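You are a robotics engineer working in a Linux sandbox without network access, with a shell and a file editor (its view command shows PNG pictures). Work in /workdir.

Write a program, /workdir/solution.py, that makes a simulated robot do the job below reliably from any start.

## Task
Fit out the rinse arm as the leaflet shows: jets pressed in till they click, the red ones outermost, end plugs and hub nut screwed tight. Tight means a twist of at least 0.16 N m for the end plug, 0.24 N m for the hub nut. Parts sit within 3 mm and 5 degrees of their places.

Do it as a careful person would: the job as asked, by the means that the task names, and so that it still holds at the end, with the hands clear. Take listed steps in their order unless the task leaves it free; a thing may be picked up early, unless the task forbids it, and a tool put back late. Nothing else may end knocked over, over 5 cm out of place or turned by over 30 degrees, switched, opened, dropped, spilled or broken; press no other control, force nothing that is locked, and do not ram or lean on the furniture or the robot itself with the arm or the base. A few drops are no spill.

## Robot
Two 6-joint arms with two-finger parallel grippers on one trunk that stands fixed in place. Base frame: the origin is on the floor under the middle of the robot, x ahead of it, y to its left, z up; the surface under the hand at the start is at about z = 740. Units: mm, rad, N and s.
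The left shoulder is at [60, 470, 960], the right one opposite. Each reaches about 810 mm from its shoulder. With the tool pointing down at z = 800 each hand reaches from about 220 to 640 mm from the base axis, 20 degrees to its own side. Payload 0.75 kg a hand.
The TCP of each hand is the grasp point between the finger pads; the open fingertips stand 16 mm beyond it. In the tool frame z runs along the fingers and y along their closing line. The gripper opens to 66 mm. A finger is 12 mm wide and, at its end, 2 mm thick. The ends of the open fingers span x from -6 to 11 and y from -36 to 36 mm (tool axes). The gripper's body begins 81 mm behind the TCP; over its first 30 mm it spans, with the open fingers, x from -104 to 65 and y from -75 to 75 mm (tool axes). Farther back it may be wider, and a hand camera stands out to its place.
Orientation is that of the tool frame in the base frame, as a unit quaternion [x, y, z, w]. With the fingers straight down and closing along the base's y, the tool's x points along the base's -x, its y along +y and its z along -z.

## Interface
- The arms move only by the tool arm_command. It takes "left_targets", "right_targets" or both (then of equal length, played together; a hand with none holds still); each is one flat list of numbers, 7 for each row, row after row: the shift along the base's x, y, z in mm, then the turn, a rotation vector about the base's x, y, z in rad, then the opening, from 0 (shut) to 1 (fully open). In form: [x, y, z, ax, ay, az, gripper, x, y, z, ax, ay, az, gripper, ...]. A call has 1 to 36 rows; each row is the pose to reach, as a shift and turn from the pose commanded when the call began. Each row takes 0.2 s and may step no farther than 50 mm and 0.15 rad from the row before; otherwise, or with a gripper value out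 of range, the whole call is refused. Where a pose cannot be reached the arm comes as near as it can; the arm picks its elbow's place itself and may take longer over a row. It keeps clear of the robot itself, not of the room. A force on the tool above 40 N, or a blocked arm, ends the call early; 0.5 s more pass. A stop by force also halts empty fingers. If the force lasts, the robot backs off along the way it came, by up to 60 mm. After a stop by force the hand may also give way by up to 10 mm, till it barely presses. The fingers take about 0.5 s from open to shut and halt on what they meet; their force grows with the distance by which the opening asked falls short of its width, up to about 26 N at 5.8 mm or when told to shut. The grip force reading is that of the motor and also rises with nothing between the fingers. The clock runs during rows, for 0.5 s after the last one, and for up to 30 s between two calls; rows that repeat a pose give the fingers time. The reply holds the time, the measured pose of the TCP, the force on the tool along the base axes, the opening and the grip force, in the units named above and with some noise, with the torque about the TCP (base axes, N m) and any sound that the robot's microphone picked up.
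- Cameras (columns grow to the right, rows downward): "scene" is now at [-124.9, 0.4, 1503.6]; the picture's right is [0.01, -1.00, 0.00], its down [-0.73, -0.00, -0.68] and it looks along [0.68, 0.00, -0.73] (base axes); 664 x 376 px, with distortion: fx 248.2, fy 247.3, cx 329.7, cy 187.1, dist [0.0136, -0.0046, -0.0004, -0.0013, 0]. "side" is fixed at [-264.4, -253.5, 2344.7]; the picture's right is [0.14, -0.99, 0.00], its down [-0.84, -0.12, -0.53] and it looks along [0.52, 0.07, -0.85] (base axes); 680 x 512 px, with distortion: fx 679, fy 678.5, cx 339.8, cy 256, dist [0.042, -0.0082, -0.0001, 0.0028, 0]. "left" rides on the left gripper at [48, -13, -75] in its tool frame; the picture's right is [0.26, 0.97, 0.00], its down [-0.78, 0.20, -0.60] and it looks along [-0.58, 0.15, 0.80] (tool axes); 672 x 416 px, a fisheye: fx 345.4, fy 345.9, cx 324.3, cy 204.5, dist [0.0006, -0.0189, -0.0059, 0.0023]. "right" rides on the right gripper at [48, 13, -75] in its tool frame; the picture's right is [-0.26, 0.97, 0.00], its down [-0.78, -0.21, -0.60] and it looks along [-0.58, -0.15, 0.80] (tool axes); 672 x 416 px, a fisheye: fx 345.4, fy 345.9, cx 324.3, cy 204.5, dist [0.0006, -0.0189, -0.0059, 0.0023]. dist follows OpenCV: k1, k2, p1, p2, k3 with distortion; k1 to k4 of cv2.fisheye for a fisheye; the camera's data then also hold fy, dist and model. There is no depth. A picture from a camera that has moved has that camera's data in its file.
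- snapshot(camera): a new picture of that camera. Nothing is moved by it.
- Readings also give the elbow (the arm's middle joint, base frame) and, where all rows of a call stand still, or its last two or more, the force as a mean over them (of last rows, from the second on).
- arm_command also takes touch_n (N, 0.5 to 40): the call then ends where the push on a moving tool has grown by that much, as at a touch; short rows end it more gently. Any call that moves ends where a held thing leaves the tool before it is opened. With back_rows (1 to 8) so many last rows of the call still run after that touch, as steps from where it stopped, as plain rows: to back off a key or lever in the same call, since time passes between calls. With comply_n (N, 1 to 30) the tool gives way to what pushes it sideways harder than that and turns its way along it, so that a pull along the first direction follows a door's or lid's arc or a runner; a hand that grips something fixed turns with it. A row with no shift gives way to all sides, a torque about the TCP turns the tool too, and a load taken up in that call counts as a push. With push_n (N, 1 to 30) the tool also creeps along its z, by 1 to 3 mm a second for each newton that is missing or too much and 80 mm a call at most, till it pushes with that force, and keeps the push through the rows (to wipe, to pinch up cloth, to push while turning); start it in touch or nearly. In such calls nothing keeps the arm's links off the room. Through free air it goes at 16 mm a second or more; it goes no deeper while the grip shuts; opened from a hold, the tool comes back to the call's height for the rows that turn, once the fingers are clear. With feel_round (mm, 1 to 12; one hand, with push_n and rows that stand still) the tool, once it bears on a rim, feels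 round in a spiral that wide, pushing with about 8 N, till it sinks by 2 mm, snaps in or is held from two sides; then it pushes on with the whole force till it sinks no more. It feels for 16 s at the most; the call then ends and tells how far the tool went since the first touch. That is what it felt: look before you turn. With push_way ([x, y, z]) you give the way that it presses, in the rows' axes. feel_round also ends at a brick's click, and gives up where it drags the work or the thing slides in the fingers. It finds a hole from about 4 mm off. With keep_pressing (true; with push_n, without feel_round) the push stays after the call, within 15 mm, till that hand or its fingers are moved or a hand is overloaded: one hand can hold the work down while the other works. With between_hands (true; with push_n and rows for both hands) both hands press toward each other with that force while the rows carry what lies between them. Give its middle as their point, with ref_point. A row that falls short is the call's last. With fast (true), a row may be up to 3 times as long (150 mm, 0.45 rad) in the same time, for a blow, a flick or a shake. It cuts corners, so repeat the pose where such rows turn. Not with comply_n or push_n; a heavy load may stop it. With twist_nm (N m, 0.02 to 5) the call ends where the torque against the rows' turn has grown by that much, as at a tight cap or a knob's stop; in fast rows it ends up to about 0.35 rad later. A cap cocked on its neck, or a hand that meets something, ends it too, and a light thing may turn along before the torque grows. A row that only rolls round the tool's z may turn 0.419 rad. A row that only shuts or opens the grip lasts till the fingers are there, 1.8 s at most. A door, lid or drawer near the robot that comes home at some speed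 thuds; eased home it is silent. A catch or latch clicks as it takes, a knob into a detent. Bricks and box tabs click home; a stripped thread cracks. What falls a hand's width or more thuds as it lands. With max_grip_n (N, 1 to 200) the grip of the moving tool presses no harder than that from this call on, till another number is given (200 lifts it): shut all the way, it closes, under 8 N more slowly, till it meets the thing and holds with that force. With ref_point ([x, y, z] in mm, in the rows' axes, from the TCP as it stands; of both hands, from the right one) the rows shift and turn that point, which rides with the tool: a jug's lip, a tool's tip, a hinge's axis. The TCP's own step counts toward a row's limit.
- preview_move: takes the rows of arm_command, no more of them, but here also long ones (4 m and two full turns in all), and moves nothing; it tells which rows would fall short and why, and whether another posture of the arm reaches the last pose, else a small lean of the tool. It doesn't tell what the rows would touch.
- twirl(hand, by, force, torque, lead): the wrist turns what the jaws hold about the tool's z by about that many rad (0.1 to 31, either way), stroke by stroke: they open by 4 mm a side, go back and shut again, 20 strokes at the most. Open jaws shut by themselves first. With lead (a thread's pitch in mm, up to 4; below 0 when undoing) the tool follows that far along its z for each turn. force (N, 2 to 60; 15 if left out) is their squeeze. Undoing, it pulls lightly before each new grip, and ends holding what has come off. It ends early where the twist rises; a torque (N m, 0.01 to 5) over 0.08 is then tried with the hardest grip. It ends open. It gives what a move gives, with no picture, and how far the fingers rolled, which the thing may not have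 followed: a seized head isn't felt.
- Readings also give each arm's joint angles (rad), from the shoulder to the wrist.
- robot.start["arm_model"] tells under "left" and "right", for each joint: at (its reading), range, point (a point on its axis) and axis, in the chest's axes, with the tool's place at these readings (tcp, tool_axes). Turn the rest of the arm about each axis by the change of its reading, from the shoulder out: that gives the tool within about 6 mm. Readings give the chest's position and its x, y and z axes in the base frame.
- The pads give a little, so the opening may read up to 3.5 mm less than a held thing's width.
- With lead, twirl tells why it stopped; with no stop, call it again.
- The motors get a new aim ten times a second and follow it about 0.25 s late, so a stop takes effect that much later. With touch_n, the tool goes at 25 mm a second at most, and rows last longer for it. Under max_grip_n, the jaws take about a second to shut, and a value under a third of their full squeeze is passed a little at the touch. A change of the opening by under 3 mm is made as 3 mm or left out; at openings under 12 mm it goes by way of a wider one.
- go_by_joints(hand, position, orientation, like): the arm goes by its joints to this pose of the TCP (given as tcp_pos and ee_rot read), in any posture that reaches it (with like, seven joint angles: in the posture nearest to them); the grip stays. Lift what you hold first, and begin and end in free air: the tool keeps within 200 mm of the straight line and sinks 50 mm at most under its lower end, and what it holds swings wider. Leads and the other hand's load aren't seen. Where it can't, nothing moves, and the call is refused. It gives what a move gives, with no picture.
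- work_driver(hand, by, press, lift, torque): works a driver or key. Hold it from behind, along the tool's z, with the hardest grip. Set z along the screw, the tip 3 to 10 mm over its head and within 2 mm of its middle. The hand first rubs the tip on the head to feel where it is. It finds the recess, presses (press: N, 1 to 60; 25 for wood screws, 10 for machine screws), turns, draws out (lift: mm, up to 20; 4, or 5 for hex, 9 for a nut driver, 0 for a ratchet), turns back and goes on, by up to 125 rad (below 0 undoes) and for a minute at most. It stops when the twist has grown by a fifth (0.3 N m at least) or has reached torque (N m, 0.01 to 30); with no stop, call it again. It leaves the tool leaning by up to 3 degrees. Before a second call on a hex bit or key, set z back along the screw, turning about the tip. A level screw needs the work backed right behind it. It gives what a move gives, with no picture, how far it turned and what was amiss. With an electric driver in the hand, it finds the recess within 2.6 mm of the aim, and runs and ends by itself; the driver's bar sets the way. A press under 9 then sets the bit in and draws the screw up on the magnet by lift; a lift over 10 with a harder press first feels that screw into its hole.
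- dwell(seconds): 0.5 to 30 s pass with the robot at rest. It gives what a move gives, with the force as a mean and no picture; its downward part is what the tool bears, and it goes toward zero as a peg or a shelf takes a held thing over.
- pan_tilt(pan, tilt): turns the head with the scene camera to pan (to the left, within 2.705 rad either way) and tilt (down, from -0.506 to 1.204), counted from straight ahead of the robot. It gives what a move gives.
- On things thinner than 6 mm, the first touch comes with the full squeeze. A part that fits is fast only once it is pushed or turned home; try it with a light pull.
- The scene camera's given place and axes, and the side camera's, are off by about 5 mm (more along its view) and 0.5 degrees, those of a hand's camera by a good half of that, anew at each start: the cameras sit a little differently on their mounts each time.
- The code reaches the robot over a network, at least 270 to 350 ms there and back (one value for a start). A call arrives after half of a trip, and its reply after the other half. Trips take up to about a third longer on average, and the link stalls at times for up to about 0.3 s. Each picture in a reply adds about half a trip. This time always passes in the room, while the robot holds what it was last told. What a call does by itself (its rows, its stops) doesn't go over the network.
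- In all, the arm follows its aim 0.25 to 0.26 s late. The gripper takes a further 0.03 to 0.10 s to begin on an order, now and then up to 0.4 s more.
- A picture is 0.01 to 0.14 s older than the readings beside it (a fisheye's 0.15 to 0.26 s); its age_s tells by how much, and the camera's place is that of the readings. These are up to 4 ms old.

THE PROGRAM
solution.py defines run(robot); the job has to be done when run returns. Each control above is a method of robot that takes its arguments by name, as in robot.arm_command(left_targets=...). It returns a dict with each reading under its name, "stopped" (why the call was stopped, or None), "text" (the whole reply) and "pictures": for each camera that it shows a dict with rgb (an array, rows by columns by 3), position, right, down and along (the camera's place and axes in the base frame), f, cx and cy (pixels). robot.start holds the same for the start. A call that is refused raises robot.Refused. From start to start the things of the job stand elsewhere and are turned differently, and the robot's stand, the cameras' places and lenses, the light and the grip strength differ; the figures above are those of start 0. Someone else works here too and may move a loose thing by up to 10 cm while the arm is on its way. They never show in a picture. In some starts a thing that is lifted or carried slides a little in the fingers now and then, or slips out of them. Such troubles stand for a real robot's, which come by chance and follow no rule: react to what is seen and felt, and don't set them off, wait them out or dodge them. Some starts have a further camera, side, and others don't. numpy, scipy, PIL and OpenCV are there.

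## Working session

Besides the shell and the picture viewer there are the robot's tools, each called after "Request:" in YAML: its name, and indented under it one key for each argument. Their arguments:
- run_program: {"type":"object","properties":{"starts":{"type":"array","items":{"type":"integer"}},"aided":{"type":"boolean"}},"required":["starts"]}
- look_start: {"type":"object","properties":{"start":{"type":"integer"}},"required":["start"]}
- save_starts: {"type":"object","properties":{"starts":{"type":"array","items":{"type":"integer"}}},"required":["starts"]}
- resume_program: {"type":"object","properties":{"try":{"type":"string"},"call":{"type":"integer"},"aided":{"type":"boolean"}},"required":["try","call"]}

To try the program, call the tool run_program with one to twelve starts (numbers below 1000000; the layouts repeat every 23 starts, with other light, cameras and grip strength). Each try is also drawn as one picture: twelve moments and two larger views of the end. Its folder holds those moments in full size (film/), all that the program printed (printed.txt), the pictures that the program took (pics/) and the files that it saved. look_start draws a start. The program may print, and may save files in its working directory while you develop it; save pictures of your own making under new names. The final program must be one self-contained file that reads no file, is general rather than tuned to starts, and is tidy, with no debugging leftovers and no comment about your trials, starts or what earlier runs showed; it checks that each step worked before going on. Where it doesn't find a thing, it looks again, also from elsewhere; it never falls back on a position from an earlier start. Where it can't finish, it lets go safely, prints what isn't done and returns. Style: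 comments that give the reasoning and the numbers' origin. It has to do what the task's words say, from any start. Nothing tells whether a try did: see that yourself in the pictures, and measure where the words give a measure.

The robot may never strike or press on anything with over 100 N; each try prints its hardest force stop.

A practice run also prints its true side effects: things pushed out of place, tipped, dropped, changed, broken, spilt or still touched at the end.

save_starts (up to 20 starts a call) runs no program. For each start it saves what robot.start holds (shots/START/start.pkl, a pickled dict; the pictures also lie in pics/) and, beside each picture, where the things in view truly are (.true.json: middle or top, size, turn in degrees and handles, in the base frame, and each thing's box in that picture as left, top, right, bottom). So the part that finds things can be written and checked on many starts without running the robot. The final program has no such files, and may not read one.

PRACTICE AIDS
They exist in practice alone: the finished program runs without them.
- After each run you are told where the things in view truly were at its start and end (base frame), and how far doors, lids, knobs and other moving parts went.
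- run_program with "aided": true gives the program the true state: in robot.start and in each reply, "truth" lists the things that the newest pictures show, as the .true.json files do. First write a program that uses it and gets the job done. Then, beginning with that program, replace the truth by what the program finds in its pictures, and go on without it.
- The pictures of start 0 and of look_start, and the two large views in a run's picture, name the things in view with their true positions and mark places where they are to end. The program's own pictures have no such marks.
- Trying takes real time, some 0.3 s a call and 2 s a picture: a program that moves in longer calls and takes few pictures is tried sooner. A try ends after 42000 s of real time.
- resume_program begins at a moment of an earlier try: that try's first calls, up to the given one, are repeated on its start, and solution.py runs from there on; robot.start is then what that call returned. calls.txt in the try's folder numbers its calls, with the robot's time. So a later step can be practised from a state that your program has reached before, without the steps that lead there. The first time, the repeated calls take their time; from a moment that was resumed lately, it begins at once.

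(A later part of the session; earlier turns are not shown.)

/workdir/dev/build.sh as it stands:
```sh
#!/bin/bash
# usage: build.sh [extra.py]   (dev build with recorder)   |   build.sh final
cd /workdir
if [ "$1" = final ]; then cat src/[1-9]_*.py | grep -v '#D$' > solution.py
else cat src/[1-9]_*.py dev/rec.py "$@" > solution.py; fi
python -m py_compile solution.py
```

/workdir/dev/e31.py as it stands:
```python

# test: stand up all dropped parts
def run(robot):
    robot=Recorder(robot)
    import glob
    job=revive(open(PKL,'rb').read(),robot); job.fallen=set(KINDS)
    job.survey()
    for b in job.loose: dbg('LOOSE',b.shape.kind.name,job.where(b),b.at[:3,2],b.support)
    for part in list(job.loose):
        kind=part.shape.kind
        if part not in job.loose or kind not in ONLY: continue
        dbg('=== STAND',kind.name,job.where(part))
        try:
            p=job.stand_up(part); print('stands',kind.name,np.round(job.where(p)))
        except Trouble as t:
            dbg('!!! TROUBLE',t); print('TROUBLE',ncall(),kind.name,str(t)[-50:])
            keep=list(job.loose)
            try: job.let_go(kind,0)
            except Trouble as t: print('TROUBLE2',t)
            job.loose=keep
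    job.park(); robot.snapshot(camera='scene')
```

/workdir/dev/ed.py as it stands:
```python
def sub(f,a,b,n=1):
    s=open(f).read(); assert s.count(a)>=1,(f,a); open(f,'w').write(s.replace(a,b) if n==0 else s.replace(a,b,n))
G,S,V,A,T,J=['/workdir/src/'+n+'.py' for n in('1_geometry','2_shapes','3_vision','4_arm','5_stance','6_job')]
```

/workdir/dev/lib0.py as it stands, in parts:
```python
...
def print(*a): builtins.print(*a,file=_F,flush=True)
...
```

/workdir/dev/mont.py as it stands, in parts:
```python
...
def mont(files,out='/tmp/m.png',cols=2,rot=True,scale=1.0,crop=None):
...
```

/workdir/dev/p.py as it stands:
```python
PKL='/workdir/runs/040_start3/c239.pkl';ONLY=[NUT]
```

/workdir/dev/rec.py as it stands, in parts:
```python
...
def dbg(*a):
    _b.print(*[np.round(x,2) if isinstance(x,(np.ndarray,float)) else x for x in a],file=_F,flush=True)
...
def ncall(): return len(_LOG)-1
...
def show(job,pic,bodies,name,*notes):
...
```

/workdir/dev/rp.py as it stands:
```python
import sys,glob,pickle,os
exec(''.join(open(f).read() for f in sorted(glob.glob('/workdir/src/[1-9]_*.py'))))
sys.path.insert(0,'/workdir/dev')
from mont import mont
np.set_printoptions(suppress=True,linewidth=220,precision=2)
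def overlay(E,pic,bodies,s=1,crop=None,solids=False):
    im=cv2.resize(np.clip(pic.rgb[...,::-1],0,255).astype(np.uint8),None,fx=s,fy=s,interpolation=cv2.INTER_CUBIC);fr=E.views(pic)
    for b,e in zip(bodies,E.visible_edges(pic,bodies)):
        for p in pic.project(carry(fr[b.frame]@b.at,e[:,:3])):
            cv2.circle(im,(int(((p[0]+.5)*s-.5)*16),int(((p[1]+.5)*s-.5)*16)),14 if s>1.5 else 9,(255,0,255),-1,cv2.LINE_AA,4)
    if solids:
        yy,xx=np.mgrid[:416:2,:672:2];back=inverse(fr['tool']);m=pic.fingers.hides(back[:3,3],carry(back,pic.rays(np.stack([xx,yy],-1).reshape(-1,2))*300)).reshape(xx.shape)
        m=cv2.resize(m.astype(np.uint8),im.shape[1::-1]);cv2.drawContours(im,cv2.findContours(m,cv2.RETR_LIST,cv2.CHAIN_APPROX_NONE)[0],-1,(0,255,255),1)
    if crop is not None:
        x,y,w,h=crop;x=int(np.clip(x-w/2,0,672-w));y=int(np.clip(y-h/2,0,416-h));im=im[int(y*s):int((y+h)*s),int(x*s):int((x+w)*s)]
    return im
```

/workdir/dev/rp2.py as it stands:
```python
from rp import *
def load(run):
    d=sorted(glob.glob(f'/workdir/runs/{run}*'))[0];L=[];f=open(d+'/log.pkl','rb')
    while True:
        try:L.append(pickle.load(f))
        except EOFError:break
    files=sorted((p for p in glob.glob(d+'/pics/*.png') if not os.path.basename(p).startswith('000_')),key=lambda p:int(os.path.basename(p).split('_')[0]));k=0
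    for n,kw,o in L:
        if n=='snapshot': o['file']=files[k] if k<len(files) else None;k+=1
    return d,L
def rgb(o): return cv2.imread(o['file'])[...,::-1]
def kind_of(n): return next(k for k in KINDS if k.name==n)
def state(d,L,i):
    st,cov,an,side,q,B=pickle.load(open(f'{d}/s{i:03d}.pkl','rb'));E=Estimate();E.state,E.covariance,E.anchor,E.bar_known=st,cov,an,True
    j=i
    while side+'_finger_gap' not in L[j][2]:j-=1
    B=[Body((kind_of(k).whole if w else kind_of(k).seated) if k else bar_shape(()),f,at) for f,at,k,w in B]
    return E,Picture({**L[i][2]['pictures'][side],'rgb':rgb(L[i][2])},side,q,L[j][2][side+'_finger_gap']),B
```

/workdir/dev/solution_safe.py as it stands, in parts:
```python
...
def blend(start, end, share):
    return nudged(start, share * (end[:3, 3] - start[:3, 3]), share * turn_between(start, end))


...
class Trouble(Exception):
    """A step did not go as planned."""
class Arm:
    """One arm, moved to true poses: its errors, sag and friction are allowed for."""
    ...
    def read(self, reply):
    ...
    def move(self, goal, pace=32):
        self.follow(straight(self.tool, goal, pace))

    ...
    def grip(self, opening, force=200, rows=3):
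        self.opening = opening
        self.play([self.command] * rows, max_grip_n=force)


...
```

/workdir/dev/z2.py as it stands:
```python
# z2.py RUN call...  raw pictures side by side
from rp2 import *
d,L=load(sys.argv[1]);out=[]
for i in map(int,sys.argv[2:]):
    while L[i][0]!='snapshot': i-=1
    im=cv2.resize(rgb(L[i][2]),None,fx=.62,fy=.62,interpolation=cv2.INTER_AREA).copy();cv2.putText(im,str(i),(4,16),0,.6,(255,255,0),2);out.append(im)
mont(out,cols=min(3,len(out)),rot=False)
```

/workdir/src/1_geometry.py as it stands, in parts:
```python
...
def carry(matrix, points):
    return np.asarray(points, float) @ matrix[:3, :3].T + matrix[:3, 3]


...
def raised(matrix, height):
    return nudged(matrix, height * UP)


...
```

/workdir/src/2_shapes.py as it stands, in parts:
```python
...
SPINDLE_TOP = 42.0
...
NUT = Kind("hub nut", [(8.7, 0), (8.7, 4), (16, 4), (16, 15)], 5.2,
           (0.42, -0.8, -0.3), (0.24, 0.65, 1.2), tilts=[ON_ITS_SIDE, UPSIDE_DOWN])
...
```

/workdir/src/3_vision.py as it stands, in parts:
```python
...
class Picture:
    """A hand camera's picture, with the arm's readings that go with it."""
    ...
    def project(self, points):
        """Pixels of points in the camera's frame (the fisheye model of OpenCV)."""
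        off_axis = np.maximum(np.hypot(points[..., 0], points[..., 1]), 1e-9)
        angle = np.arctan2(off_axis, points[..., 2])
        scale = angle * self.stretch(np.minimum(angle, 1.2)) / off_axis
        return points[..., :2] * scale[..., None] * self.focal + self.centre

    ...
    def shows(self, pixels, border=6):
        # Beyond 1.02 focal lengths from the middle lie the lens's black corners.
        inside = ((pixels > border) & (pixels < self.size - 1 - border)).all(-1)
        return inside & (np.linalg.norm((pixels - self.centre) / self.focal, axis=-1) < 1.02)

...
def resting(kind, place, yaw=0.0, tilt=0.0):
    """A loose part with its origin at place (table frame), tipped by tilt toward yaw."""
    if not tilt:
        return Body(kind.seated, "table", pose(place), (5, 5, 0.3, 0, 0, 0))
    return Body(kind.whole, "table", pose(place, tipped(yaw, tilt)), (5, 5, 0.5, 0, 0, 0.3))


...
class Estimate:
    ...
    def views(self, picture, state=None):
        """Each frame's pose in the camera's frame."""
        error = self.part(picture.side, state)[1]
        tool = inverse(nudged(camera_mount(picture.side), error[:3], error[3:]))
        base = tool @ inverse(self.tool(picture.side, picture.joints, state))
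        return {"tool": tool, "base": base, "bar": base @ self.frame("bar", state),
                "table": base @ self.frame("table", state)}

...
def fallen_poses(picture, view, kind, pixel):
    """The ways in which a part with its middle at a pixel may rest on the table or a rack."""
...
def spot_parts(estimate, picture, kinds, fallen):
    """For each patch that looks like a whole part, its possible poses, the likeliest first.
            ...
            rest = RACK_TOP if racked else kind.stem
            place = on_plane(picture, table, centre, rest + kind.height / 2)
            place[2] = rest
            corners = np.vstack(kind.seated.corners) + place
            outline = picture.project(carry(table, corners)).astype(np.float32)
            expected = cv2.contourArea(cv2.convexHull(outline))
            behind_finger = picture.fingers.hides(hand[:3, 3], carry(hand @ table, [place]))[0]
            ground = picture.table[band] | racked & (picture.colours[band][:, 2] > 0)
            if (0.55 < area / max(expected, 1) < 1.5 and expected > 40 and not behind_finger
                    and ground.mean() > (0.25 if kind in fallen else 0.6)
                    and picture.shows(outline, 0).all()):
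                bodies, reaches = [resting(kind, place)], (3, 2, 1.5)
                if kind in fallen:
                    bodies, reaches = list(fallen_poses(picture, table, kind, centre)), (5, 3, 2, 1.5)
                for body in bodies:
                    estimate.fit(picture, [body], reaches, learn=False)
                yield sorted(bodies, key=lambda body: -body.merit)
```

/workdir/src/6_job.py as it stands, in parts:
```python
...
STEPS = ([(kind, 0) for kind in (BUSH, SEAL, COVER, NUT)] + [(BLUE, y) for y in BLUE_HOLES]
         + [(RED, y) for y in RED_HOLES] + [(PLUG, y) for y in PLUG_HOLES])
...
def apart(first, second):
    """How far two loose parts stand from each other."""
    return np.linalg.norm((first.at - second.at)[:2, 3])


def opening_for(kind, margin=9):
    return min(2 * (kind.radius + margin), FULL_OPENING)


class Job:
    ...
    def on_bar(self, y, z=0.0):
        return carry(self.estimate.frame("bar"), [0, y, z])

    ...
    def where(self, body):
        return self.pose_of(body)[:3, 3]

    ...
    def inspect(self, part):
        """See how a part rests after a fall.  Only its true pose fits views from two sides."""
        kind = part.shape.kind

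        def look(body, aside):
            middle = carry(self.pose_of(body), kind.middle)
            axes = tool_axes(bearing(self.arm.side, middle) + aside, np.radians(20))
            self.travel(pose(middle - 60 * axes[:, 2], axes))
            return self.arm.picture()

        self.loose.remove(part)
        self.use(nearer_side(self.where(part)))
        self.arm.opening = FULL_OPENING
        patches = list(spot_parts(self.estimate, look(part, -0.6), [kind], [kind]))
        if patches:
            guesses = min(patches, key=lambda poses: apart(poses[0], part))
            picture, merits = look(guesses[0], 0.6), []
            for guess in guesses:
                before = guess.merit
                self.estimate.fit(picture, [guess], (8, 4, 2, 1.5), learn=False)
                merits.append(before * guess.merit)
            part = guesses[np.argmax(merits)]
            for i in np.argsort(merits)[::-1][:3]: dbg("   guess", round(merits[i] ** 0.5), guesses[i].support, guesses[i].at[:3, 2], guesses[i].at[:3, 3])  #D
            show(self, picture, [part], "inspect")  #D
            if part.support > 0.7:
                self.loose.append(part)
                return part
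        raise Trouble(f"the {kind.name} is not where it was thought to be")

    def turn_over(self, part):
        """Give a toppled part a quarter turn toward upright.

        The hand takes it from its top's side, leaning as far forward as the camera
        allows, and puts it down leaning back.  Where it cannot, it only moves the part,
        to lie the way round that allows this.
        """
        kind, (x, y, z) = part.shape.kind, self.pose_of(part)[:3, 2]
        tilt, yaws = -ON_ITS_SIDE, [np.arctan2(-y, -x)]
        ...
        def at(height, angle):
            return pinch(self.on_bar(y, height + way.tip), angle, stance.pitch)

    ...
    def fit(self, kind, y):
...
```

```bash
cd /workdir/dev; cat > ed43.py <<'EOF'
from ed import *
s=open(J).read();i=s.index('        patches = list(spot_parts(');j=s.index('    def turn_over(')
s=s[:i]+'''        first = look(part, -0.6)
        patches = list(spot_parts(self.estimate, first, [kind], [kind]))
        if patches:
            guesses = min(patches, key=lambda poses: apart(poses[0], part))
            merits = np.ones(len(guesses))
            for picture in (look(guesses[0], 0.6), first):
                for guess in guesses:
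                    self.estimate.fit(picture, [guess], (8, 4, 2, 1.5), learn=False)
                merits *= [guess.merit for guess in guesses]
            part = guesses[merits.argmax()]
            for i in np.argsort(merits)[::-1][:3]: dbg("   guess", round(merits[i] ** 0.5), guesses[i].support, guesses[i].at[:3, 2], guesses[i].at[:3, 3])  #D
            show(self, picture, [part], "inspect")  #D
            if part.support > 0.7:
                self.loose.append(part)
                return part
        raise Trouble(f"the {kind.name} is not where it was thought to be")

'''+s[j:]
open(J,'w').write(s)
s=open(V).read();i=s.index('            if (0.55 < area / max(expected, 1)')
s=s[:i]+'''            least_size, least_ground = (0.35, 0.25) if kind in fallen else (0.55, 0.6)
            if (least_size < area / max(expected, 1) < 1.5 and ground.mean() > least_ground
                    and expected > 40 and not behind_finger and picture.shows(outline, 0).all()):
                bodies, reaches = [resting(kind, place)], (3, 2, 1.5)
                if kind in fallen:
                    bodies, reaches = list(fallen_poses(picture, table, kind, centre)), (8, 4, 2, 1.5)
                for body in bodies:
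                    estimate.fit(picture, [body], reaches, learn=False)
                yield sorted(bodies, key=lambda body: -body.merit)

'''
open(V,'w').write(s)
EOF
python ed43.py; ./build.sh dev/p.py dev/e31.py; cat > t40.py <<'EOF'
# redo the inspections of a run offline
from rp2 import *
import re
for run in sys.argv[1:]:
    d,L=load(run);t=open(d+'/log.txt').read()
    def pic(i,side):
        j=i
        while side+'_finger_gap' not in L[j][2]:j-=1
        a=Arm.__new__(Arm);a.side=side;a.read(L[j][2])
        return Picture({**L[i][2]['pictures'][side],'rgb':rgb(L[i][2])},side,a.joints,a.gap)
    for i,rest in re.findall(r'(\d+) inspect (.*)',t):
        i=int(i);E,p2,B=state(d,L,i);k=B[0].shape.kind
        j=max(n for n in range(i) if L[n][0]=='snapshot');p1=pic(j,p2.side)
        P=list(spot_parts(E,p1,[k],[k]))
        if not P: print(i,'none');continue
        g=min(P,key=lambda q:apart(q[0],B[0]));m=np.ones(len(g))
        for p in(p2,p1):
            for b in g:E.fit(p,[b],(8,4,2,1.5),learn=False)
            m*=[b.merit for b in g]
        o=np.argsort(m)[::-1];b=g[o[0]];r=next(n for n in o if np.abs(g[n].at[:3,2:]-b.at[:3,2:]).max()>.9 and (np.abs(g[n].at[:3,2]-b.at[:3,2]).max()>.5 or abs(g[n].at[2,3]-b.at[2,3])>4))
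        print(run,i,k.name[:8],b.at[:3,2].round(1),b.at[2,3].round(),round(b.support,2),round(m[o[0]]**.5),'rival',g[r].at[:3,2].round(1),round(m[r]**.5),'| was',B[0].at[:3,2].round(1),rest.split(']')[-1][:4])
    if run=='044':
        E,p,B=state(d,L,165);print([(q[0].at[:3,2],q[0].support) for q in spot_parts(E,pic(180,'right') if 'right' in L[180][2]['pictures'] else pic(180,'left'),[NUT],[NUT])])
EOF
python t40.py 044 042 043 2>&1 | cut -c1-150
```

```text
044 44 hub nut [ 0. -0. -1.] 15.0 0.89 342 rival [0. 0. 1.] 263 | was [ 0. -0. -1.]  180
044 78 hub nut [-0.1  1.   0. ] 15.0 0.89 317 rival [ 0.1 -1.   0. ] 60 | was [-0.1  1.   0. ]  90 
044 110 hub nut [0.3 1.  0. ] 15.0 0.81 273 rival [-0.3 -1.   0. ] 170 | was [-0.3 -1.   0. ]  90 
044 145 hub nut [0. 1. 0.] 15.0 0.83 267 rival [-0. -1.  0.] 86 | was [0. 1. 0.]  90 
[(array([ 0.6, -0.8,  0. ]), np.float64(0.3387705577760198))]
042 27 red jet [0.1 1.  0. ] 25.0 0.99 145 rival [-0.1 -1.   0. ] 28 | was [0.1 1.  0. ]  90 
042 59 red jet [0. 0. 1.] 8.0 1.0 170 rival [-0.9  0.4  0. ] 12 | was [0. 0. 1.]  0 s
042 64 hub nut [ 0. -0. -1.] 15.0 0.94 114 rival [0. 0. 1.] 100 | was [ 0. -0. -1.]  180
042 115 red jet [ 0.8 -0.6  0. ] 8.0 0.97 149 rival [-0.8  0.6  0. ] 21 | was [ 0.8 -0.6  0. ]  90 
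042 148 red jet [-1.  -0.2  0. ] 8.0 0.96 153 rival [1.  0.1 0. ] 26 | was [-1.  -0.1  0. ]  90 
042 184 red jet [0. 0. 1.] 8.0 1.0 157 rival [-0.3  0.9  0. ] 10 | was [0. 0. 1.]  0 s
042 189 blue jet [-0.9 -0.5  0. ] 8.0 1.0 142 rival [0.9 0.4 0. ] 24 | was [-0.9 -0.5  0. ]  90 
042 220 blue jet [-0. -1.  0.] 9.0 0.87 139 rival [0.1 1.  0. ] 20 | was [-0. -1.  0.]  90 
042 275 blue jet [0.4 0.9 0. ] 8.0 0.94 131 rival [-0.4 -0.9  0. ] 32 | was [0.4 0.9 0. ]  90 
042 311 blue jet [-1.  0.  0.] 8.0 0.99 154 rival [ 1. -0.  0.] 30 | was [-1.  0.  0.]  90 
042 349 blue jet [0. 0. 1.] 8.0 1.0 167 rival [-1. -0.  0.] 9 | was [0. 0. 1.]  0 s
042 353 end plug [1.  0.1 0. ] 15.0 0.98 172 rival [-1.  -0.1  0. ] 70 | was [1.  0.1 0. ]  90 
042 391 end plug [-1.   0.1  0. ] 14.0 0.95 145 rival [ 1.  -0.1  0. ] 46 | was [-1.   0.1  0. ]  90 
042 425 end plug [0. 0. 1.] 8.0 1.0 201 rival [-1.  -0.1  0. ] 12 | was [0. 0. 1.]  0 s
042 437 bearing  [0. 0. 1.] 1.0 0.93 362 rival [-1.  -0.1  0. ] 8 | was [0. 0. 1.]  0 s
042 441 end plug [0. 0. 1.] 8.0 0.96 176 rival [ 0. -0. -1.] 11 | was [0. 0. 1.]  0 s
042 446 blue jet [0.5 0.8 0. ] 25.0 0.37 11 rival [-1.   0.1  0. ] 8 | was [0.6 0.8 0. ]  157
042 457 blue jet [-0.7 -0.7  0. ] 9.0 0.85 102 rival [0.7 0.7 0. ] 16 | was [-0.7 -0.7  0. ]  90 
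043 44 blue jet [0. 0. 1.] 16.0 0.98 199 rival [0.9 0.5 0. ] 12 | was [0. 0. 1.]  0 s
043 48 blue jet [-0.1  1.   0. ] 24.0 0.92 168 rival [ 0.1 -1.   0. ] 22 | was [-0.1  1.   0. ]  90 
043 81 blue jet [0. 0. 1.] 8.0 1.0 189 rival [-1.   0.3  0. ] 10 | was [0. 0. 1.]  0 s
043 86 blue jet [0.1 1.  0. ] 9.0 0.94 164 rival [-0.1 -1.   0. ] 20 | was [0.1 1.  0. ]  90 
043 118 blue jet [ 0.7 -0.7  0. ] 9.0 0.96 161 rival [-0.7  0.7  0. ] 12 | was [ 0.7 -0.7  0. ]  90 
043 151 blue jet [0. 0. 1.] 8.0 0.95 163 rival [-0.3  0.9  0. ] 11 | was [0. 0. 1.]  0 s
043 156 red jet [0.8 0.6 0. ] 24.0 0.95 171 rival [-0.8 -0.6  0. ] 18 | was [0.8 0.6 0. ]  90 
043 188 red jet [ 0.7 -0.7  0. ] 8.0 0.96 171 rival [-0.7  0.7  0. ] 14 | was [ 0.7 -0.7  0. ]  90 
043 221 red jet [0. 0. 1.] 8.0 0.95 160 rival [-0.1  1.   0. ] 9 | was [0. 0. 1.]  0 s
043 226 blue jet [ 0.9 -0.4  0. ] 24.0 0.97 162 rival [-0.9  0.4  0. ] 11 | was [ 0.9 -0.4  0. ]  90 
043 259 blue jet [0. 0. 1.] 8.0 0.95 153 rival [-0.9  0.5  0. ] 11 | was [0. 0. 1.]  0 s
043 264 red jet [0.8 0.5 0. ] 9.0 0.96 173 rival [-0.9 -0.5  0. ] 11 | was [0.8 0.5 0. ]  90 
043 296 red jet [ 0.5 -0.8  0. ] 9.0 0.98 167 rival [-0.6  0.8  0. ] 14 | was [ 0.5 -0.8  0. ]  90 
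043 327 red jet [0. 0. 1.] 8.0 0.98 189 rival [-0.9 -0.4  0. ] 8 | was [0. 0. 1.]  0 s
043 332 hub nut [0. 0. 1.] -0.0 0.94 445 rival [ 0. -0. -1.] 69 | was [0. 0. 1.]  0 s
043 336 end plug [ 0. -0. -1.] 14.0 0.74 76 rival [-0.9 -0.3  0. ] 1 | was [ 0. -0. -1.]  180
043 354 blue jet [0. 0. 1.] 16.0 0.94 139 rival [ 0.6 -0.8  0. ] 10 | was [0. 0. 1.]  0 s
043 358 hub nut [0. 0. 1.] -0.0 0.96 415 rival [ 0. -0. -1.] 67 | was [0. 0. 1.]  0 s
```

```bash
cd /workdir/dev; python z2.py 044 165 180
```

```text
(no output)
```

View /tmp/m.png

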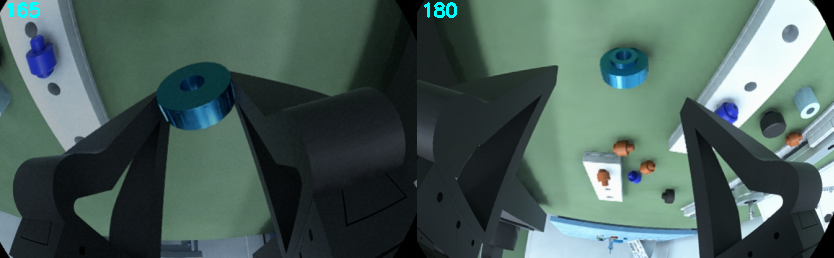

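```bash
cd /workdir/dev; cat > ed44.py <<'EOF'
from ed import *
s=open(J).read();i=s.index('        patches = list(spot_parts(');j=s.index('    def turn_over(')
s=s[:i]+'''        patches = spot_parts(self.estimate, first, [kind], [kind])
        guesses = [*min(patches, key=lambda poses: apart(poses[0], part), default=[]), part]
        merits = np.ones(len(guesses))
        for picture in (look(guesses[0], 0.6), first):
            for guess in guesses:
                self.estimate.fit(picture, [guess], (8, 4, 2, 1.5), learn=False)
            merits *= [guess.merit for guess in guesses]
        part = guesses[merits.argmax()]
        for i in np.argsort(merits)[::-1][:2]: dbg("   guess", round(merits[i] ** 0.5), guesses[i].support, guesses[i].at[:3, 2], guesses[i].at[:3, 3])  #D
        show(self, picture, [part], "inspect")  #D
        if part.support < 0.7:
            raise Trouble(f"the {kind.name} is not where it was thought to be")
        self.loose.append(part)
        return part

'''+s[j:]
open(J,'w').write(s)
EOF
python ed44.py; cat > e32.py <<'EOF'

# test: three parts of each job slip out of the fingers, in the lift or on the way
_travel=Job.travel;_refit_held=Job.refit_held;_run=run;DROPS={}
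def drop(job):
    kind=job.held.shape.kind;print('DROP',ncall(),kind.name,np.round(job.where(job.held)));dbg('DROP',kind.name,job.where(job.held))
    job.arm.grip(opening_for(kind),rows=2);job.arm.grip(0);raise Trouble('slipped')
def travel(self,goal):
    step=len(STEPS)-len(self.todo)
    if self.held and step in DROPS:
        share=DROPS.pop(step)
        if share>0:
            t=blend(self.arm.tool,goal,share);_travel(self,raised(t,self.on_bar(0,SPINDLE_TOP+62)[2]-t[2,3]))
        else: self.arm.move(raised(self.arm.tool,70*share))
        drop(self)
    _travel(self,goal)
Job.travel=travel
def run(robot):
    rng=np.random.default_rng(int(abs(robot.start['left_tcp_pos'][0])*1000+abs(robot.start['right_tcp_pos'][1])*10))
    for step in rng.choice(12,3,replace=False): DROPS[int(step)]=rng.uniform(-0.5,0.6)
    _run(robot)
EOF
./build.sh dev/e32.py
```

```text
(no output)
```

Request:
run_program:
  starts: [1,4,6,9,11,16]
  aided: true

```text
start 1: the program ran to its end; ended at 2663 s after 1383 calls; force stops 0; side effects: none; picture: runs/045_start1/film.png
truly, at the start (base frame, mm): bearing bush middle [556.0, 140.0, 750.0], turned -81.0 degrees; hub seal middle [651.0, 155.0, 744.0], turned -73.0 degrees; hub cover middle [686.0, -492.0, 744.0], turned -103.0 degrees; red drive jet middle [417.0, -102.0, 760.0], turned -109.0 degrees; blue fan jet middle [432.0, -59.0, 760.0], turned -109.0 degrees; blue fan jet middle [403.0, -145.0, 760.0], turned -109.0 degrees; blue fan jet middle [431.0, -305.0, 760.0], turned -66.0 degrees; blue fan jet middle [412.0, -264.0, 760.0], turned -66.0 degrees; red drive jet middle [449.0, -346.0, 760.0], turned -66.0 degrees; end plug middle [449.0, -7.0, 759.0], turned -109.0 degrees; end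 plug middle [472.0, -396.0, 759.0], turned -66.0 degrees; hub nut middle [514.0, -485.0, 747.0], turned -126.0 degrees; left jet rack middle [427.0, -74.0, 748.0], turned -109.0 degrees; right jet rack middle [443.0, -332.0, 748.0], turned -66.0 degrees; rinse arm middle [585.0, -150.0, 785.0], turned -90.0 degrees
truly, at the end (base frame, mm): hub seal middle [584.0, -151.0, 789.0], turned -176.0 degrees; hub cover middle [585.0, -150.0, 799.0], turned -74.0 degrees; red drive jet middle [585.0, -15.0, 779.0], turned -106.0 degrees; blue fan jet middle [585.0, -55.0, 779.0], turned 176.0 degrees; blue fan jet middle [585.0, -95.0, 779.0], turned -122.0 degrees; blue fan jet middle [585.0, -205.0, 779.0], turned -14.0 degrees; blue fan jet middle [585.0, -245.0, 779.0], turned -34.0 degrees; red drive jet middle [585.0, -285.0, 779.0], turned 44.0 degrees; end plug middle [585.0, 37.0, 777.0], turned -39.0 degrees; end plug middle [585.0, -337.0, 777.0], turned 17.0 degrees; hub nut middle [585.0, -150.0, 810.0], turned -24.0 degrees; right jet rack middle [442.0, -332.0, 748.0], turned -66.0 degrees
DROP 54 bearing bush [537. 131. 853.]
TROUBLE 56 bearing bush slipped
DROP 263 hub cover [ 638. -314.  853.]
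TROUBLE 265 hub cover slipped
DROP 770 red jet [ 467. -333.  854.]
TROUBLE 772 red jet slipped
The rinse arm is fitted out.

start 4: the program ran to its end; ended at 466 s after 212 calls; force stops 0; side effects: none; picture: runs/045_start4/film.png
truly, at the start (base frame, mm): bearing bush middle [523.0, 175.0, 750.0], turned -105.0 degrees; hub seal middle [671.0, 170.0, 744.0], turned -94.0 degrees; hub cover middle [673.0, -482.0, 744.0], turned -55.0 degrees; red drive jet middle [439.0, 9.0, 760.0], turned -74.0 degrees; blue fan jet middle [426.0, 52.0, 760.0], turned -74.0 degrees; blue fan jet middle [452.0, -34.0, 760.0], turned -74.0 degrees; blue fan jet middle [501.0, -343.0, 760.0], turned -93.0 degrees; blue fan jet middle [503.0, -298.0, 760.0], turned -93.0 degrees; red drive jet middle [498.0, -388.0, 760.0], turned -93.0 degrees; end plug middle [411.0, 105.0, 759.0], turned -74.0 degrees; end plug middle [496.0, -443.0, 759.0], turned -93.0 degrees; hub nut middle [580.0, -428.0, 747.0], turned -63.0 degrees; left jet rack middle [430.0, 38.0, 748.0], turned -74.0 degrees; rinse arm middle [585.0, -150.0, 785.0], turned -90.0 degrees; right jet rack middle [499.0, -373.0, 748.0], turned -93.0 degrees
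truly, at the end (base frame, mm): bearing bush middle [584.0, -150.0, 785.0], turned -146.0 degrees; hub seal middle [671.0, 170.0, 744.0], turned -103.0 degrees; hub cover middle [673.0, -482.0, 744.0], turned -55.0 degrees; red drive jet middle [439.0, 9.0, 760.0], turned -74.0 degrees; blue fan jet middle [426.0, 52.0, 760.0], turned -74.0 degrees; blue fan jet middle [452.0, -34.0, 760.0], turned -74.0 degrees; blue fan jet middle [501.0, -343.0, 760.0], turned -93.0 degrees; blue fan jet middle [503.0, -298.0, 760.0], turned -93.0 degrees; red drive jet middle [498.0, -388.0, 760.0], turned -93.0 degrees; end plug middle [411.0, 105.0, 759.0], turned -74.0 degrees; end plug middle [496.0, -443.0, 759.0], turned -93.0 degrees; hub nut middle [580.0, -428.0, 747.0], turned -63.0 degrees; right jet rack middle [499.0, -373.0, 748.0], turned -93.0 degrees
TROUBLE 33 bearing bush the bearing bush is not where it was thought to be
DROP 147 hub seal [668. 174. 764.]
TROUBLE 149 hub seal slipped
TROUBLE 164 hub seal a pose is out of reach
TROUBLE 175 hub seal a pose is out of reach
TROUBLE 186 hub seal a pose is out of reach
TROUBLE 197 hub seal a pose is out of reach
TROUBLE 208 hub seal a pose is out of reach
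Stopped because a pose is out of reach.
Not fitted: hub seal, hub cover, hub nut, blue jet, blue jet, blue jet, blue jet, red jet, red jet, end plug, end plug

start 6: the program ran to its end; ended at 1726 s after 791 calls; force stops 0; side effects: none; picture: runs/045_start6/film.png
truly, at the start (base frame, mm): bearing bush middle [525.0, 122.0, 750.0], turned -118.0 degrees; hub seal middle [670.0, 187.0, 744.0], turned -57.0 degrees; hub cover middle [659.0, -431.0, 744.0], turned -89.0 degrees; red drive jet middle [440.0, 36.0, 760.0], turned -99.0 degrees; blue fan jet middle [448.0, 80.0, 760.0], turned -99.0 degrees; blue fan jet middle [433.0, -9.0, 760.0], turned -99.0 degrees; blue fan jet middle [458.0, -164.0, 760.0], turned -92.0 degrees; blue fan jet middle [459.0, -119.0, 760.0], turned -92.0 degrees; red drive jet middle [456.0, -209.0, 760.0], turned -92.0 degrees; end plug middle [456.0, 135.0, 759.0], turned -99.0 degrees; end plug middle [454.0, -264.0, 759.0], turned -92.0 degrees; hub nut middle [441.0, -450.0, 747.0], turned -111.0 degrees; left jet rack middle [445.0, 65.0, 748.0], turned -99.0 degrees; right jet rack middle [457.0, -194.0, 748.0], turned -92.0 degrees; rinse arm middle [585.0, -150.0, 785.0], turned -90.0 degrees
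truly, at the end (base frame, mm): hub seal middle [583.0, -150.0, 789.0], turned -164.0 degrees; hub cover middle [585.0, -150.0, 799.0], turned -49.0 degrees; red drive jet middle [440.0, 35.0, 760.0], turned -99.0 degrees; blue fan jet middle [584.0, -95.0, 779.0], turned -159.0 degrees; blue fan jet middle [585.0, -245.0, 779.0], turned -132.0 degrees; blue fan jet middle [482.0, 64.0, 749.0], turned 134.0 degrees; blue fan jet middle [584.0, -205.0, 779.0], turned -59.0 degrees; red drive jet middle [456.0, -215.0, 760.0], turned -102.0 degrees; end plug middle [456.0, 134.0, 759.0], turned -99.0 degrees; end plug middle [456.0, -270.0, 759.0], turned -90.0 degrees; hub nut middle [584.0, -150.0, 810.0], turned -4.0 degrees; right jet rack middle [457.0, -200.0, 748.0], turned -91.0 degrees
DROP 530 blue jet [ 457. -169.  792.]
TROUBLE 532 blue jet slipped
TROUBLE 632 blue jet the blue jet is not where it was thought to be
TROUBLE 692 blue jet the blue jet is not where it was thought to be
TROUBLE 711 blue jet the blue jet is not where it was thought to be
TROUBLE 730 blue jet the blue jet is not where it was thought to be
TROUBLE 749 blue jet the blue jet is not where it was thought to be
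TROUBLE 768 blue jet the blue jet is not where it was thought to be
TROUBLE 787 blue jet the blue jet is not where it was thought to be
Stopped because the blue jet is not where it was thought to be.
Not fitted: blue jet, red jet, red jet, end plug, end plug

start 9: the program ran to its end; ended at 1891 s after 869 calls; force stops 0; side effects: none; picture: runs/045_start9/film.png
truly, at the start (base frame, mm): bearing bush middle [432.0, 93.0, 750.0], turned -70.0 degrees; hub seal middle [674.0, 144.0, 744.0], turned -100.0 degrees; hub cover middle [704.0, -495.0, 744.0], turned -52.0 degrees; red drive jet middle [466.0, -88.0, 760.0], turned -96.0 degrees; blue fan jet middle [471.0, -43.0, 760.0], turned -96.0 degrees; blue fan jet middle [462.0, -132.0, 760.0], turned -96.0 degrees; blue fan jet middle [332.0, -174.0, 760.0], turned -68.0 degrees; blue fan jet middle [315.0, -132.0, 760.0], turned -68.0 degrees; red drive jet middle [349.0, -215.0, 760.0], turned -68.0 degrees; end plug middle [477.0, 12.0, 759.0], turned -96.0 degrees; end plug middle [370.0, -266.0, 759.0], turned -68.0 degrees; hub nut middle [654.0, -412.0, 747.0], turned -90.0 degrees; left jet rack middle [469.0, -58.0, 748.0], turned -96.0 degrees; right jet rack middle [343.0, -201.0, 748.0], turned -68.0 degrees; rinse arm middle [585.0, -150.0, 785.0], turned -90.0 degrees
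truly, at the end (base frame, mm): hub seal middle [584.0, -150.0, 789.0], turned 162.0 degrees; hub cover middle [584.0, -150.0, 799.0], turned -16.0 degrees; red drive jet middle [466.0, -87.0, 760.0], turned -96.0 degrees; blue fan jet middle [585.0, -95.0, 779.0], turned 174.0 degrees; blue fan jet middle [585.0, -245.0, 779.0], turned -58.0 degrees; blue fan jet middle [585.0, -205.0, 779.0], turned -125.0 degrees; red drive jet middle [349.0, -215.0, 760.0], turned -68.0 degrees; end plug middle [477.0, 12.0, 759.0], turned -96.0 degrees; end plug middle [370.0, -266.0, 759.0], turned -68.0 degrees; hub nut middle [585.0, -150.0, 810.0], turned -4.0 degrees; right jet rack middle [344.0, -201.0, 748.0], turned -68.0 degrees
DROP 542 blue jet [ 319. -126.  803.]
TROUBLE 544 blue jet slipped
TROUBLE 655 blue jet the blue jet is not where it was thought to be
TROUBLE 697 blue jet no blue jet is to be seen
TROUBLE 739 blue jet no blue jet is to be seen
TROUBLE 781 blue jet no blue jet is to be seen
TROUBLE 823 blue jet no blue jet is to be seen
TROUBLE 865 blue jet no blue jet is to be seen
Stopped because no blue jet is to be seen.
Not fitted: blue jet, red jet, red jet, end plug, end plug

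start 11: the program ran to its end; ended at 3101 s after 1521 calls; force stops 0; side effects: none; picture: runs/045_start11/film.png
truly, at the start (base frame, mm): bearing bush middle [511.0, 62.0, 750.0], turned -105.0 degrees; hub seal middle [707.0, 163.0, 744.0], turned -110.0 degrees; hub cover middle [761.0, -424.0, 744.0], turned -121.0 degrees; red drive jet middle [414.0, 20.0, 760.0], turned -97.0 degrees; blue fan jet middle [419.0, 65.0, 760.0], turned -97.0 degrees; blue fan jet middle [408.0, -24.0, 760.0], turned -97.0 degrees; blue fan jet middle [488.0, -349.0, 760.0], turned -95.0 degrees; blue fan jet middle [492.0, -304.0, 760.0], turned -95.0 degrees; red drive jet middle [484.0, -394.0, 760.0], turned -95.0 degrees; end plug middle [426.0, 119.0, 759.0], turned -97.0 degrees; end plug middle [479.0, -449.0, 759.0], turned -95.0 degrees; hub nut middle [665.0, -442.0, 747.0], turned -128.0 degrees; left jet rack middle [417.0, 50.0, 748.0], turned -97.0 degrees; right jet rack middle [485.0, -379.0, 748.0], turned -95.0 degrees; rinse arm middle [585.0, -150.0, 785.0], turned -90.0 degrees
truly, at the end (base frame, mm): bearing bush middle [584.0, -150.0, 785.0], turned -105.0 degrees; hub seal middle [583.0, -150.0, 789.0], turned 124.0 degrees; hub cover middle [585.0, -150.0, 799.0], turned -121.0 degrees; red drive jet middle [584.0, -15.0, 779.0], turned 171.0 degrees; blue fan jet middle [584.0, -55.0, 779.0], turned 22.0 degrees; blue fan jet middle [584.0, -95.0, 779.0], turned -136.0 degrees; blue fan jet middle [585.0, -205.0, 779.0], turned -108.0 degrees; blue fan jet middle [585.0, -245.0, 779.0], turned -55.0 degrees; red drive jet middle [585.0, -285.0, 779.0], turned -126.0 degrees; end plug middle [584.0, 37.0, 777.0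], turned -28.0 degrees; end plug middle [585.0, -337.0, 777.0], turned -27.0 degrees; hub nut middle [585.0, -150.0, 810.0], turned -83.0 degrees; right jet rack middle [486.0, -379.0, 748.0], turned -95.0 degrees
DROP 192 hub cover [ 676. -299.  855.]
TROUBLE 194 hub cover slipped
TROUBLE 224 hub cover the hub cover is not where it was thought to be
DROP 701 blue jet [418.  59. 807.]
TROUBLE 703 blue jet slipped
DROP 851 red jet [ 480. -394.  815.]
TROUBLE 853 red jet slipped
TROUBLE 1007 red jet the red jet has turned in the fingers
The rinse arm is fitted out.

start 16: the program ran to its end; ended at 2802 s after 1408 calls; force stops 0; side effects: none; picture: runs/045_start16/film.png
truly, at the start (base frame, mm): bearing bush middle [445.0, 85.0, 750.0], turned -84.0 degrees; hub seal middle [535.0, 147.0, 744.0], turned -84.0 degrees; hub cover middle [729.0, -485.0, 744.0], turned -91.0 degrees; red drive jet middle [370.0, -92.0, 760.0], turned -63.0 degrees; blue fan jet middle [350.0, -52.0, 760.0], turned -63.0 degrees; blue fan jet middle [391.0, -132.0, 760.0], turned -63.0 degrees; blue fan jet middle [389.0, -258.0, 760.0], turned -106.0 degrees; blue fan jet middle [402.0, -215.0, 760.0], turned -106.0 degrees; red drive jet middle [377.0, -301.0, 760.0], turned -106.0 degrees; end plug middle [325.0, -3.0, 759.0], turned -63.0 degrees; end plug middle [362.0, -354.0, 759.0], turned -106.0 degrees; hub nut middle [470.0, -436.0, 747.0], turned -108.0 degrees; right jet rack middle [381.0, -287.0, 748.0], turned -106.0 degrees; left jet rack middle [357.0, -66.0, 748.0], turned -63.0 degrees; rinse arm middle [585.0, -150.0, 785.0], turned -90.0 degrees
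truly, at the end (base frame, mm): bearing bush middle [584.0, -150.0, 785.0], turned -126.0 degrees; hub seal middle [584.0, -150.0, 789.0], turned -117.0 degrees; hub cover middle [585.0, -149.0, 799.0], turned -71.0 degrees; red drive jet middle [584.0, -15.0, 779.0], turned 55.0 degrees; blue fan jet middle [584.0, -95.0, 779.0], turned 179.0 degrees; blue fan jet middle [584.0, -55.0, 779.0], turned 21.0 degrees; blue fan jet middle [584.0, -205.0, 779.0], turned -144.0 degrees; blue fan jet middle [584.0, -245.0, 779.0], turned -78.0 degrees; red drive jet middle [585.0, -285.0, 779.0], turned -50.0 degrees; end plug middle [584.0, 37.0, 777.0], turned 21.0 degrees; end plug middle [585.0, -337.0, 777.0], turned -21.0 degrees; hub nut middle [584.0, -150.0, 810.0], turned -8.0 degrees; right jet rack middle [382.0, -286.0, 748.0], turned -106.0 degrees
DROP 563 blue jet [ 476. -113.  855.]
TROUBLE 565 blue jet slipped
DROP 756 red jet [413. -76. 854.]
TROUBLE 758 red jet slipped
DROP 870 end plug [ 358. -352.  810.]
TROUBLE 872 end plug slipped
The rinse arm is fitted out.
```

```bash
cd /workdir; sed -n '/TROUBLE slipped/,$p' runs/045_start6/log.txt | grep -v 'spot\|survey\|approach\|press\|urge\| held \| bar ' | cut -c1-150 | sed -n '1,34p'; echo; sed -n '/TROUBLE slipped/,$p' runs/045_start9/log.txt | grep  'inspect\|guess\|TROUB\|>>\|turn over' | cut -c1-150 | head -14; cd dev; python - <<'EOF'
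from rp2 import *
d,L=load('045_start9')
for i,(n,k,o) in enumerate(L):
    if 540<i<660:
        t=[(x['centre'],x['tilt']) for x in o.get('truth') or [] if 'blue' in x['name'] and x['centre'][0]<420]
        if t: print(i,t)
EOF
```

```text
!!! TROUBLE slipped
CHECKPOINT 532
=== STEP blue jet -55 1051.5
   guess 178 1.0 [0. 0. 1.] [-127.02   25.31   15.78]
   guess 178 1.0 [0. 0. 1.] [-126.97   25.31   15.72]
547 inspect [-127.    25.3   15.8] lean[0. 0.] T[1. 1. 2.] 0 sup 1.00/182
stance right 0.05 22.0 [21.01 41.76] [ 456.52 -125.14  753.02]
550 table [-126.8   25.4   15.7] lean[0. 0.] T[1. 1. 3.] 0 sup 0.99/180 moved [ 0.21  0.05 -0.09]
552 table [-126.5   25.3   15.6] lean[0. 0.] T[1. 1. 3.] 0 sup 1.00/209 moved [ 0.27 -0.06 -0.07]
558 table [-126.4   25.2   15.8] lean[0. 0.] T[1. 1. 2.] 0 sup 0.93/250 moved [ 0.16 -0.11  0.19]
   gap 16.4
   entered? jet 21 [ 0.55 -0.1   2.51] True [-0.55 -0.79 -1.67]
   >> 582 heard: snap
CHECKPOINT 586
=== STEP blue jet -95 1161.2
   guess 180 1.0 [0. 0. 1.] [-153.69  139.99   15.69]
   guess 179 1.0 [0. 0. 1.] [-153.58  140.     15.56]
590 inspect [-153.7  140.    15.7] lean[0. 0.] T[1. 1. 3.] 0 sup 1.00/180
stance right 0.01 26.0 [51.09 13.17] [431.55  -9.78 752.86]
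593 table [-152.8  140.    15.5] lean[0. 0.] T[1. 1. 3.] 0 sup 1.00/186 moved [ 0.87 -0.04 -0.18]
595 table [-152.5  139.8   15.5] lean[0. 0.] T[0. 1. 3.] 0 sup 0.97/209 moved [ 0.33 -0.12 -0.03]
604 table [-152.1  140.1   15.5] lean[0. 0.] T[-0.  1.  3.] 0 sup 0.99/248 moved [ 0.38  0.31 -0.02]
   gap 16.6
   entered? jet 25 [-0.69 -0.51  3.52] True [-0.3   0.37 -0.25]
   >> 623 heard: snap
CHECKPOINT 627
=== STEP blue jet 55 1239.8
   guess 21 0.62 [-0.71 -0.71  0.  ] [-99.71 216.63   8.72]
   guess 20 0.61 [-0.71 -0.71  0.  ] [-99.7  216.62   8.69]
632 inspect [-99.7 216.6   8.7] lean[-40.8 -40.2] T[-1.  1.  3.] 90 sup 0.62/184
!!! TROUBLE the blue jet is not where it was thought to be
CHECKPOINT 632
=== STEP blue jet 55 1260.2
   guess 187 1.0 [0. 0. 1.] [-136.55  229.62   15.7 ]

!!! TROUBLE slipped
   guess 113 0.94 [0. 0. 1.] [-120.23   16.84   15.84]
   guess 14 0.88 [0.99 0.13 0.  ] [-131.16   15.23   24.61]
561 inspect [-120.2   16.8   15.8] lean[0. 0.] T[-3. -4.  1.] 0 sup 0.94/81
   >> 606 heard: snap
   guess 167 0.98 [0. 0. 1.] [-113.52  107.56   15.54]
   guess 16 0.66 [-0.7  -0.71  0.  ] [-111.75  109.39   24.4 ]
614 inspect [-113.5  107.6   15.5] lean[0. 0.] T[ 0. -6.  1.] 0 sup 0.98/153
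   >> 647 heard: snap
   guess 1 0.66 [ 0.68 -0.73  0.  ] [27.03 51.14 24.91]
   guess 1 0.65 [ 0.68 -0.73  0.  ] [26.97 51.15 24.95]
655 inspect [27.  51.1 24.9] lean[ 39.6 -41.4] T[-29.   0.  15.] 0 sup 0.66/104
!!! TROUBLE the blue jet is not where it was thought to be
!!! TROUBLE no blue jet is to be seen
541 [([316.0, -131.0, 822.0], 1)]
542 [([318.0, -130.0, 808.0], 1)]
543 [([256.0, -151.0, 751.0], 116)]
544 [([250.0, -152.0, 749.0], 90)]
545 [([250.0, -152.0, 749.0], 90)]
546 [([250.0, -152.0, 749.0], 90)]
547 [([250.0, -152.0, 749.0], 90)]
548 [([250.0, -152.0, 749.0], 90)]
549 [([250.0, -152.0, 749.0], 90)]
550 [([250.0, -152.0, 749.0], 90)]
551 [([250.0, -152.0, 749.0], 90)]
552 [([250.0, -152.0, 749.0], 90)]
553 [([250.0, -152.0, 749.0], 90)]
554 [([250.0, -152.0, 749.0], 90)]
555 [([250.0, -152.0, 749.0], 90)]
556 [([250.0, -152.0, 749.0], 90)]
557 [([250.0, -152.0, 749.0], 90)]
558 [([150.0, -197.0, 749.0], 90)]
559 [([150.0, -197.0, 749.0], 90)]
560 [([150.0, -197.0, 749.0], 90)]
561 [([150.0, -197.0, 749.0], 90)]
562 [([150.0, -197.0, 749.0], 90)]
563 [([150.0, -197.0, 749.0], 90)]
564 [([150.0, -197.0, 749.0], 90)]
565 [([150.0, -197.0, 749.0], 90)]
566 [([150.0, -197.0, 749.0], 90)]
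567 [([150.0, -197.0, 749.0], 90)]
568 [([150.0, -197.0, 749.0], 90)]
569 [([150.0, -197.0, 749.0], 90)]
570 [([150.0, -197.0, 749.0], 90)]
571 [([150.0, -197.0, 749.0], 90)]
572 [([150.0, -197.0, 749.0], 90)]
573 [([150.0, -197.0, 749.0], 90)]
574 [([150.0, -197.0, 749.0], 90)]
575 [([150.0, -197.0, 749.0], 90)]
576 [([150.0, -197.0, 749.0], 90)]
577 [([150.0, -197.0, 749.0], 90)]
578 [([150.0, -197.0, 749.0], 90)]
579 [([150.0, -197.0, 749.0], 90)]
580 [([150.0, -197.0, 749.0], 90)]
581 [([150.0, -197.0, 749.0], 90)]
582 [([150.0, -197.0, 749.0], 90)]
583 [([150.0, -197.0, 749.0], 90)]
584 [([150.0, -197.0, 749.0], 90)]
585 [([150.0, -197.0, 749.0], 90)]
586 [([150.0, -197.0, 749.0], 90)]
587 [([150.0, -197.0, 749.0], 90)]
588 [([150.0, -197.0, 749.0], 90)]
589 [([150.0, -197.0, 749.0], 90)]
590 [([150.0, -197.0, 749.0], 90)]
591 [([150.0, -197.0, 749.0], 90)]
592 [([150.0, -197.0, 749.0], 90)]
593 [([150.0, -197.0, 749.0], 90)]
594 [([150.0, -197.0, 749.0], 90)]
595 [([150.0, -197.0, 749.0], 90)]
596 [([150.0, -197.0, 749.0], 90)]
597 [([150.0, -197.0, 749.0], 90)]
598 [([150.0, -197.0, 749.0], 90)]
599 [([150.0, -197.0, 749.0], 90)]
600 [([150.0, -197.0, 749.0], 90)]
601 [([150.0, -197.0, 749.0], 90)]
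602 [([150.0, -197.0, 749.0], 90)]
603 [([150.0, -197.0, 749.0], 90)]
604 [([150.0, -197.0, 749.0], 90)]
605 [([150.0, -197.0, 749.0], 90)]
606 [([150.0, -197.0, 749.0], 90)]
607 [([150.0, -197.0, 749.0], 90)]
608 [([150.0, -197.0, 749.0], 90)]
609 [([150.0, -197.0, 749.0], 90)]
610 [([150.0, -197.0, 749.0], 90)]
611 [([150.0, -197.0, 749.0], 90)]
612 [([150.0, -197.0, 749.0], 90)]
613 [([150.0, -197.0, 749.0], 90)]
614 [([150.0, -197.0, 749.0], 90)]
615 [([150.0, -197.0, 749.0], 90)]
616 [([150.0, -197.0, 749.0], 90)]
617 [([150.0, -197.0, 749.0], 90)]
618 [([150.0, -197.0, 749.0], 90)]
619 [([150.0, -197.0, 749.0], 90)]
620 [([150.0, -197.0, 749.0], 90)]
621 [([150.0, -197.0, 749.0], 90)]
622 [([150.0, -197.0, 749.0], 90)]
623 [([150.0, -197.0, 749.0], 90)]
624 [([150.0, -197.0, 749.0], 90)]
625 [([150.0, -197.0, 749.0], 90)]
626 [([150.0, -197.0, 749.0], 90)]
627 [([150.0, -197.0, 749.0], 90)]
628 [([150.0, -197.0, 749.0], 90)]
629 [([150.0, -197.0, 749.0], 90)]
630 [([150.0, -197.0, 749.0], 90)]
631 [([150.0, -197.0, 749.0], 90)]
632 [([150.0, -197.0, 749.0], 90)]
633 [([150.0, -197.0, 749.0], 90)]
634 [([150.0, -197.0, 749.0], 90)]
635 [([150.0, -197.0, 749.0], 90)]
636 [([150.0, -197.0, 749.0], 90)]
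637 [([150.0, -197.0, 749.0], 90)]
638 [([150.0, -197.0, 749.0], 90)]
639 [([150.0, -197.0, 749.0], 90)]
640 [([150.0, -197.0, 749.0], 90)]
641 [([150.0, -197.0, 749.0], 90)]
642 [([150.0, -197.0, 749.0], 90)]
643 [([150.0, -197.0, 749.0], 90)]
644 [([150.0, -197.0, 749.0], 90)]
645 [([150.0, -197.0, 749.0], 90)]
646 [([150.0, -197.0, 749.0], 90)]
647 [([150.0, -197.0, 749.0], 90)]
648 [([150.0, -197.0, 749.0], 90)]
649 [([150.0, -197.0, 749.0], 90)]
650 [([150.0, -197.0, 749.0], 90)]
651 [([150.0, -197.0, 749.0], 90)]
652 [([150.0, -197.0, 749.0], 90)]
653 [([150.0, -197.0, 749.0], 90)]
654 [([150.0, -197.0, 749.0], 90)]
655 [([150.0, -197.0, 749.0], 90)]
656 [([150.0, -197.0, 749.0], 90)]
657 [([150.0, -197.0, 749.0], 90)]
658 [([150.0, -197.0, 749.0], 90)]
659 [([150.0, -197.0, 749.0], 90)]
```

```bash
cd /workdir/dev; python - <<'EOF'
from rp2 import *
import re
out=[]
d,L=load('045_start6');E,p,B=state(d,L,632)
def pic(i,side):
    j=i
    while side+'_finger_gap' not in L[j][2]:j-=1
    a=Arm.__new__(Arm);a.side=side;a.read(L[j][2])
    return Picture({**L[i][2]['pictures'][side],'rgb':rgb(L[i][2])},side,a.joints,a.gap)
for i in [n for n in range(627,633) if L[n][0]=='snapshot']:
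    q=pic(i,p.side);c=q.project(carry(E.views(q)['table']@B[0].at,[0,0,6.]));out.append(overlay(E,q,B,2,(*c,190,170)))
d,L=load('045_start9');t=open(d+'/log.txt').read();best=[]
for i in [int(x) for x in re.findall(r'(\d+) survey',t) if 655<int(x)<698]:
    E,q,B=state(d,L,i);v=E.views(q)['base'];c=q.project(carry(v,[150,-197,749]))
    if q.shows(c,0): print(i,q.side,c.round());out.append(overlay(E,q,[],2,(*c,190,170)))
mont([(255*(o/255)**.8).astype(np.uint8) for o in out[:4]],cols=4,rot=False)
EOF
```

```text
Traceback (most recent call last):
  File "<stdin>", line 11, in <module>
  File "<stdin>", line 9, in pic
KeyError: 'left'
```

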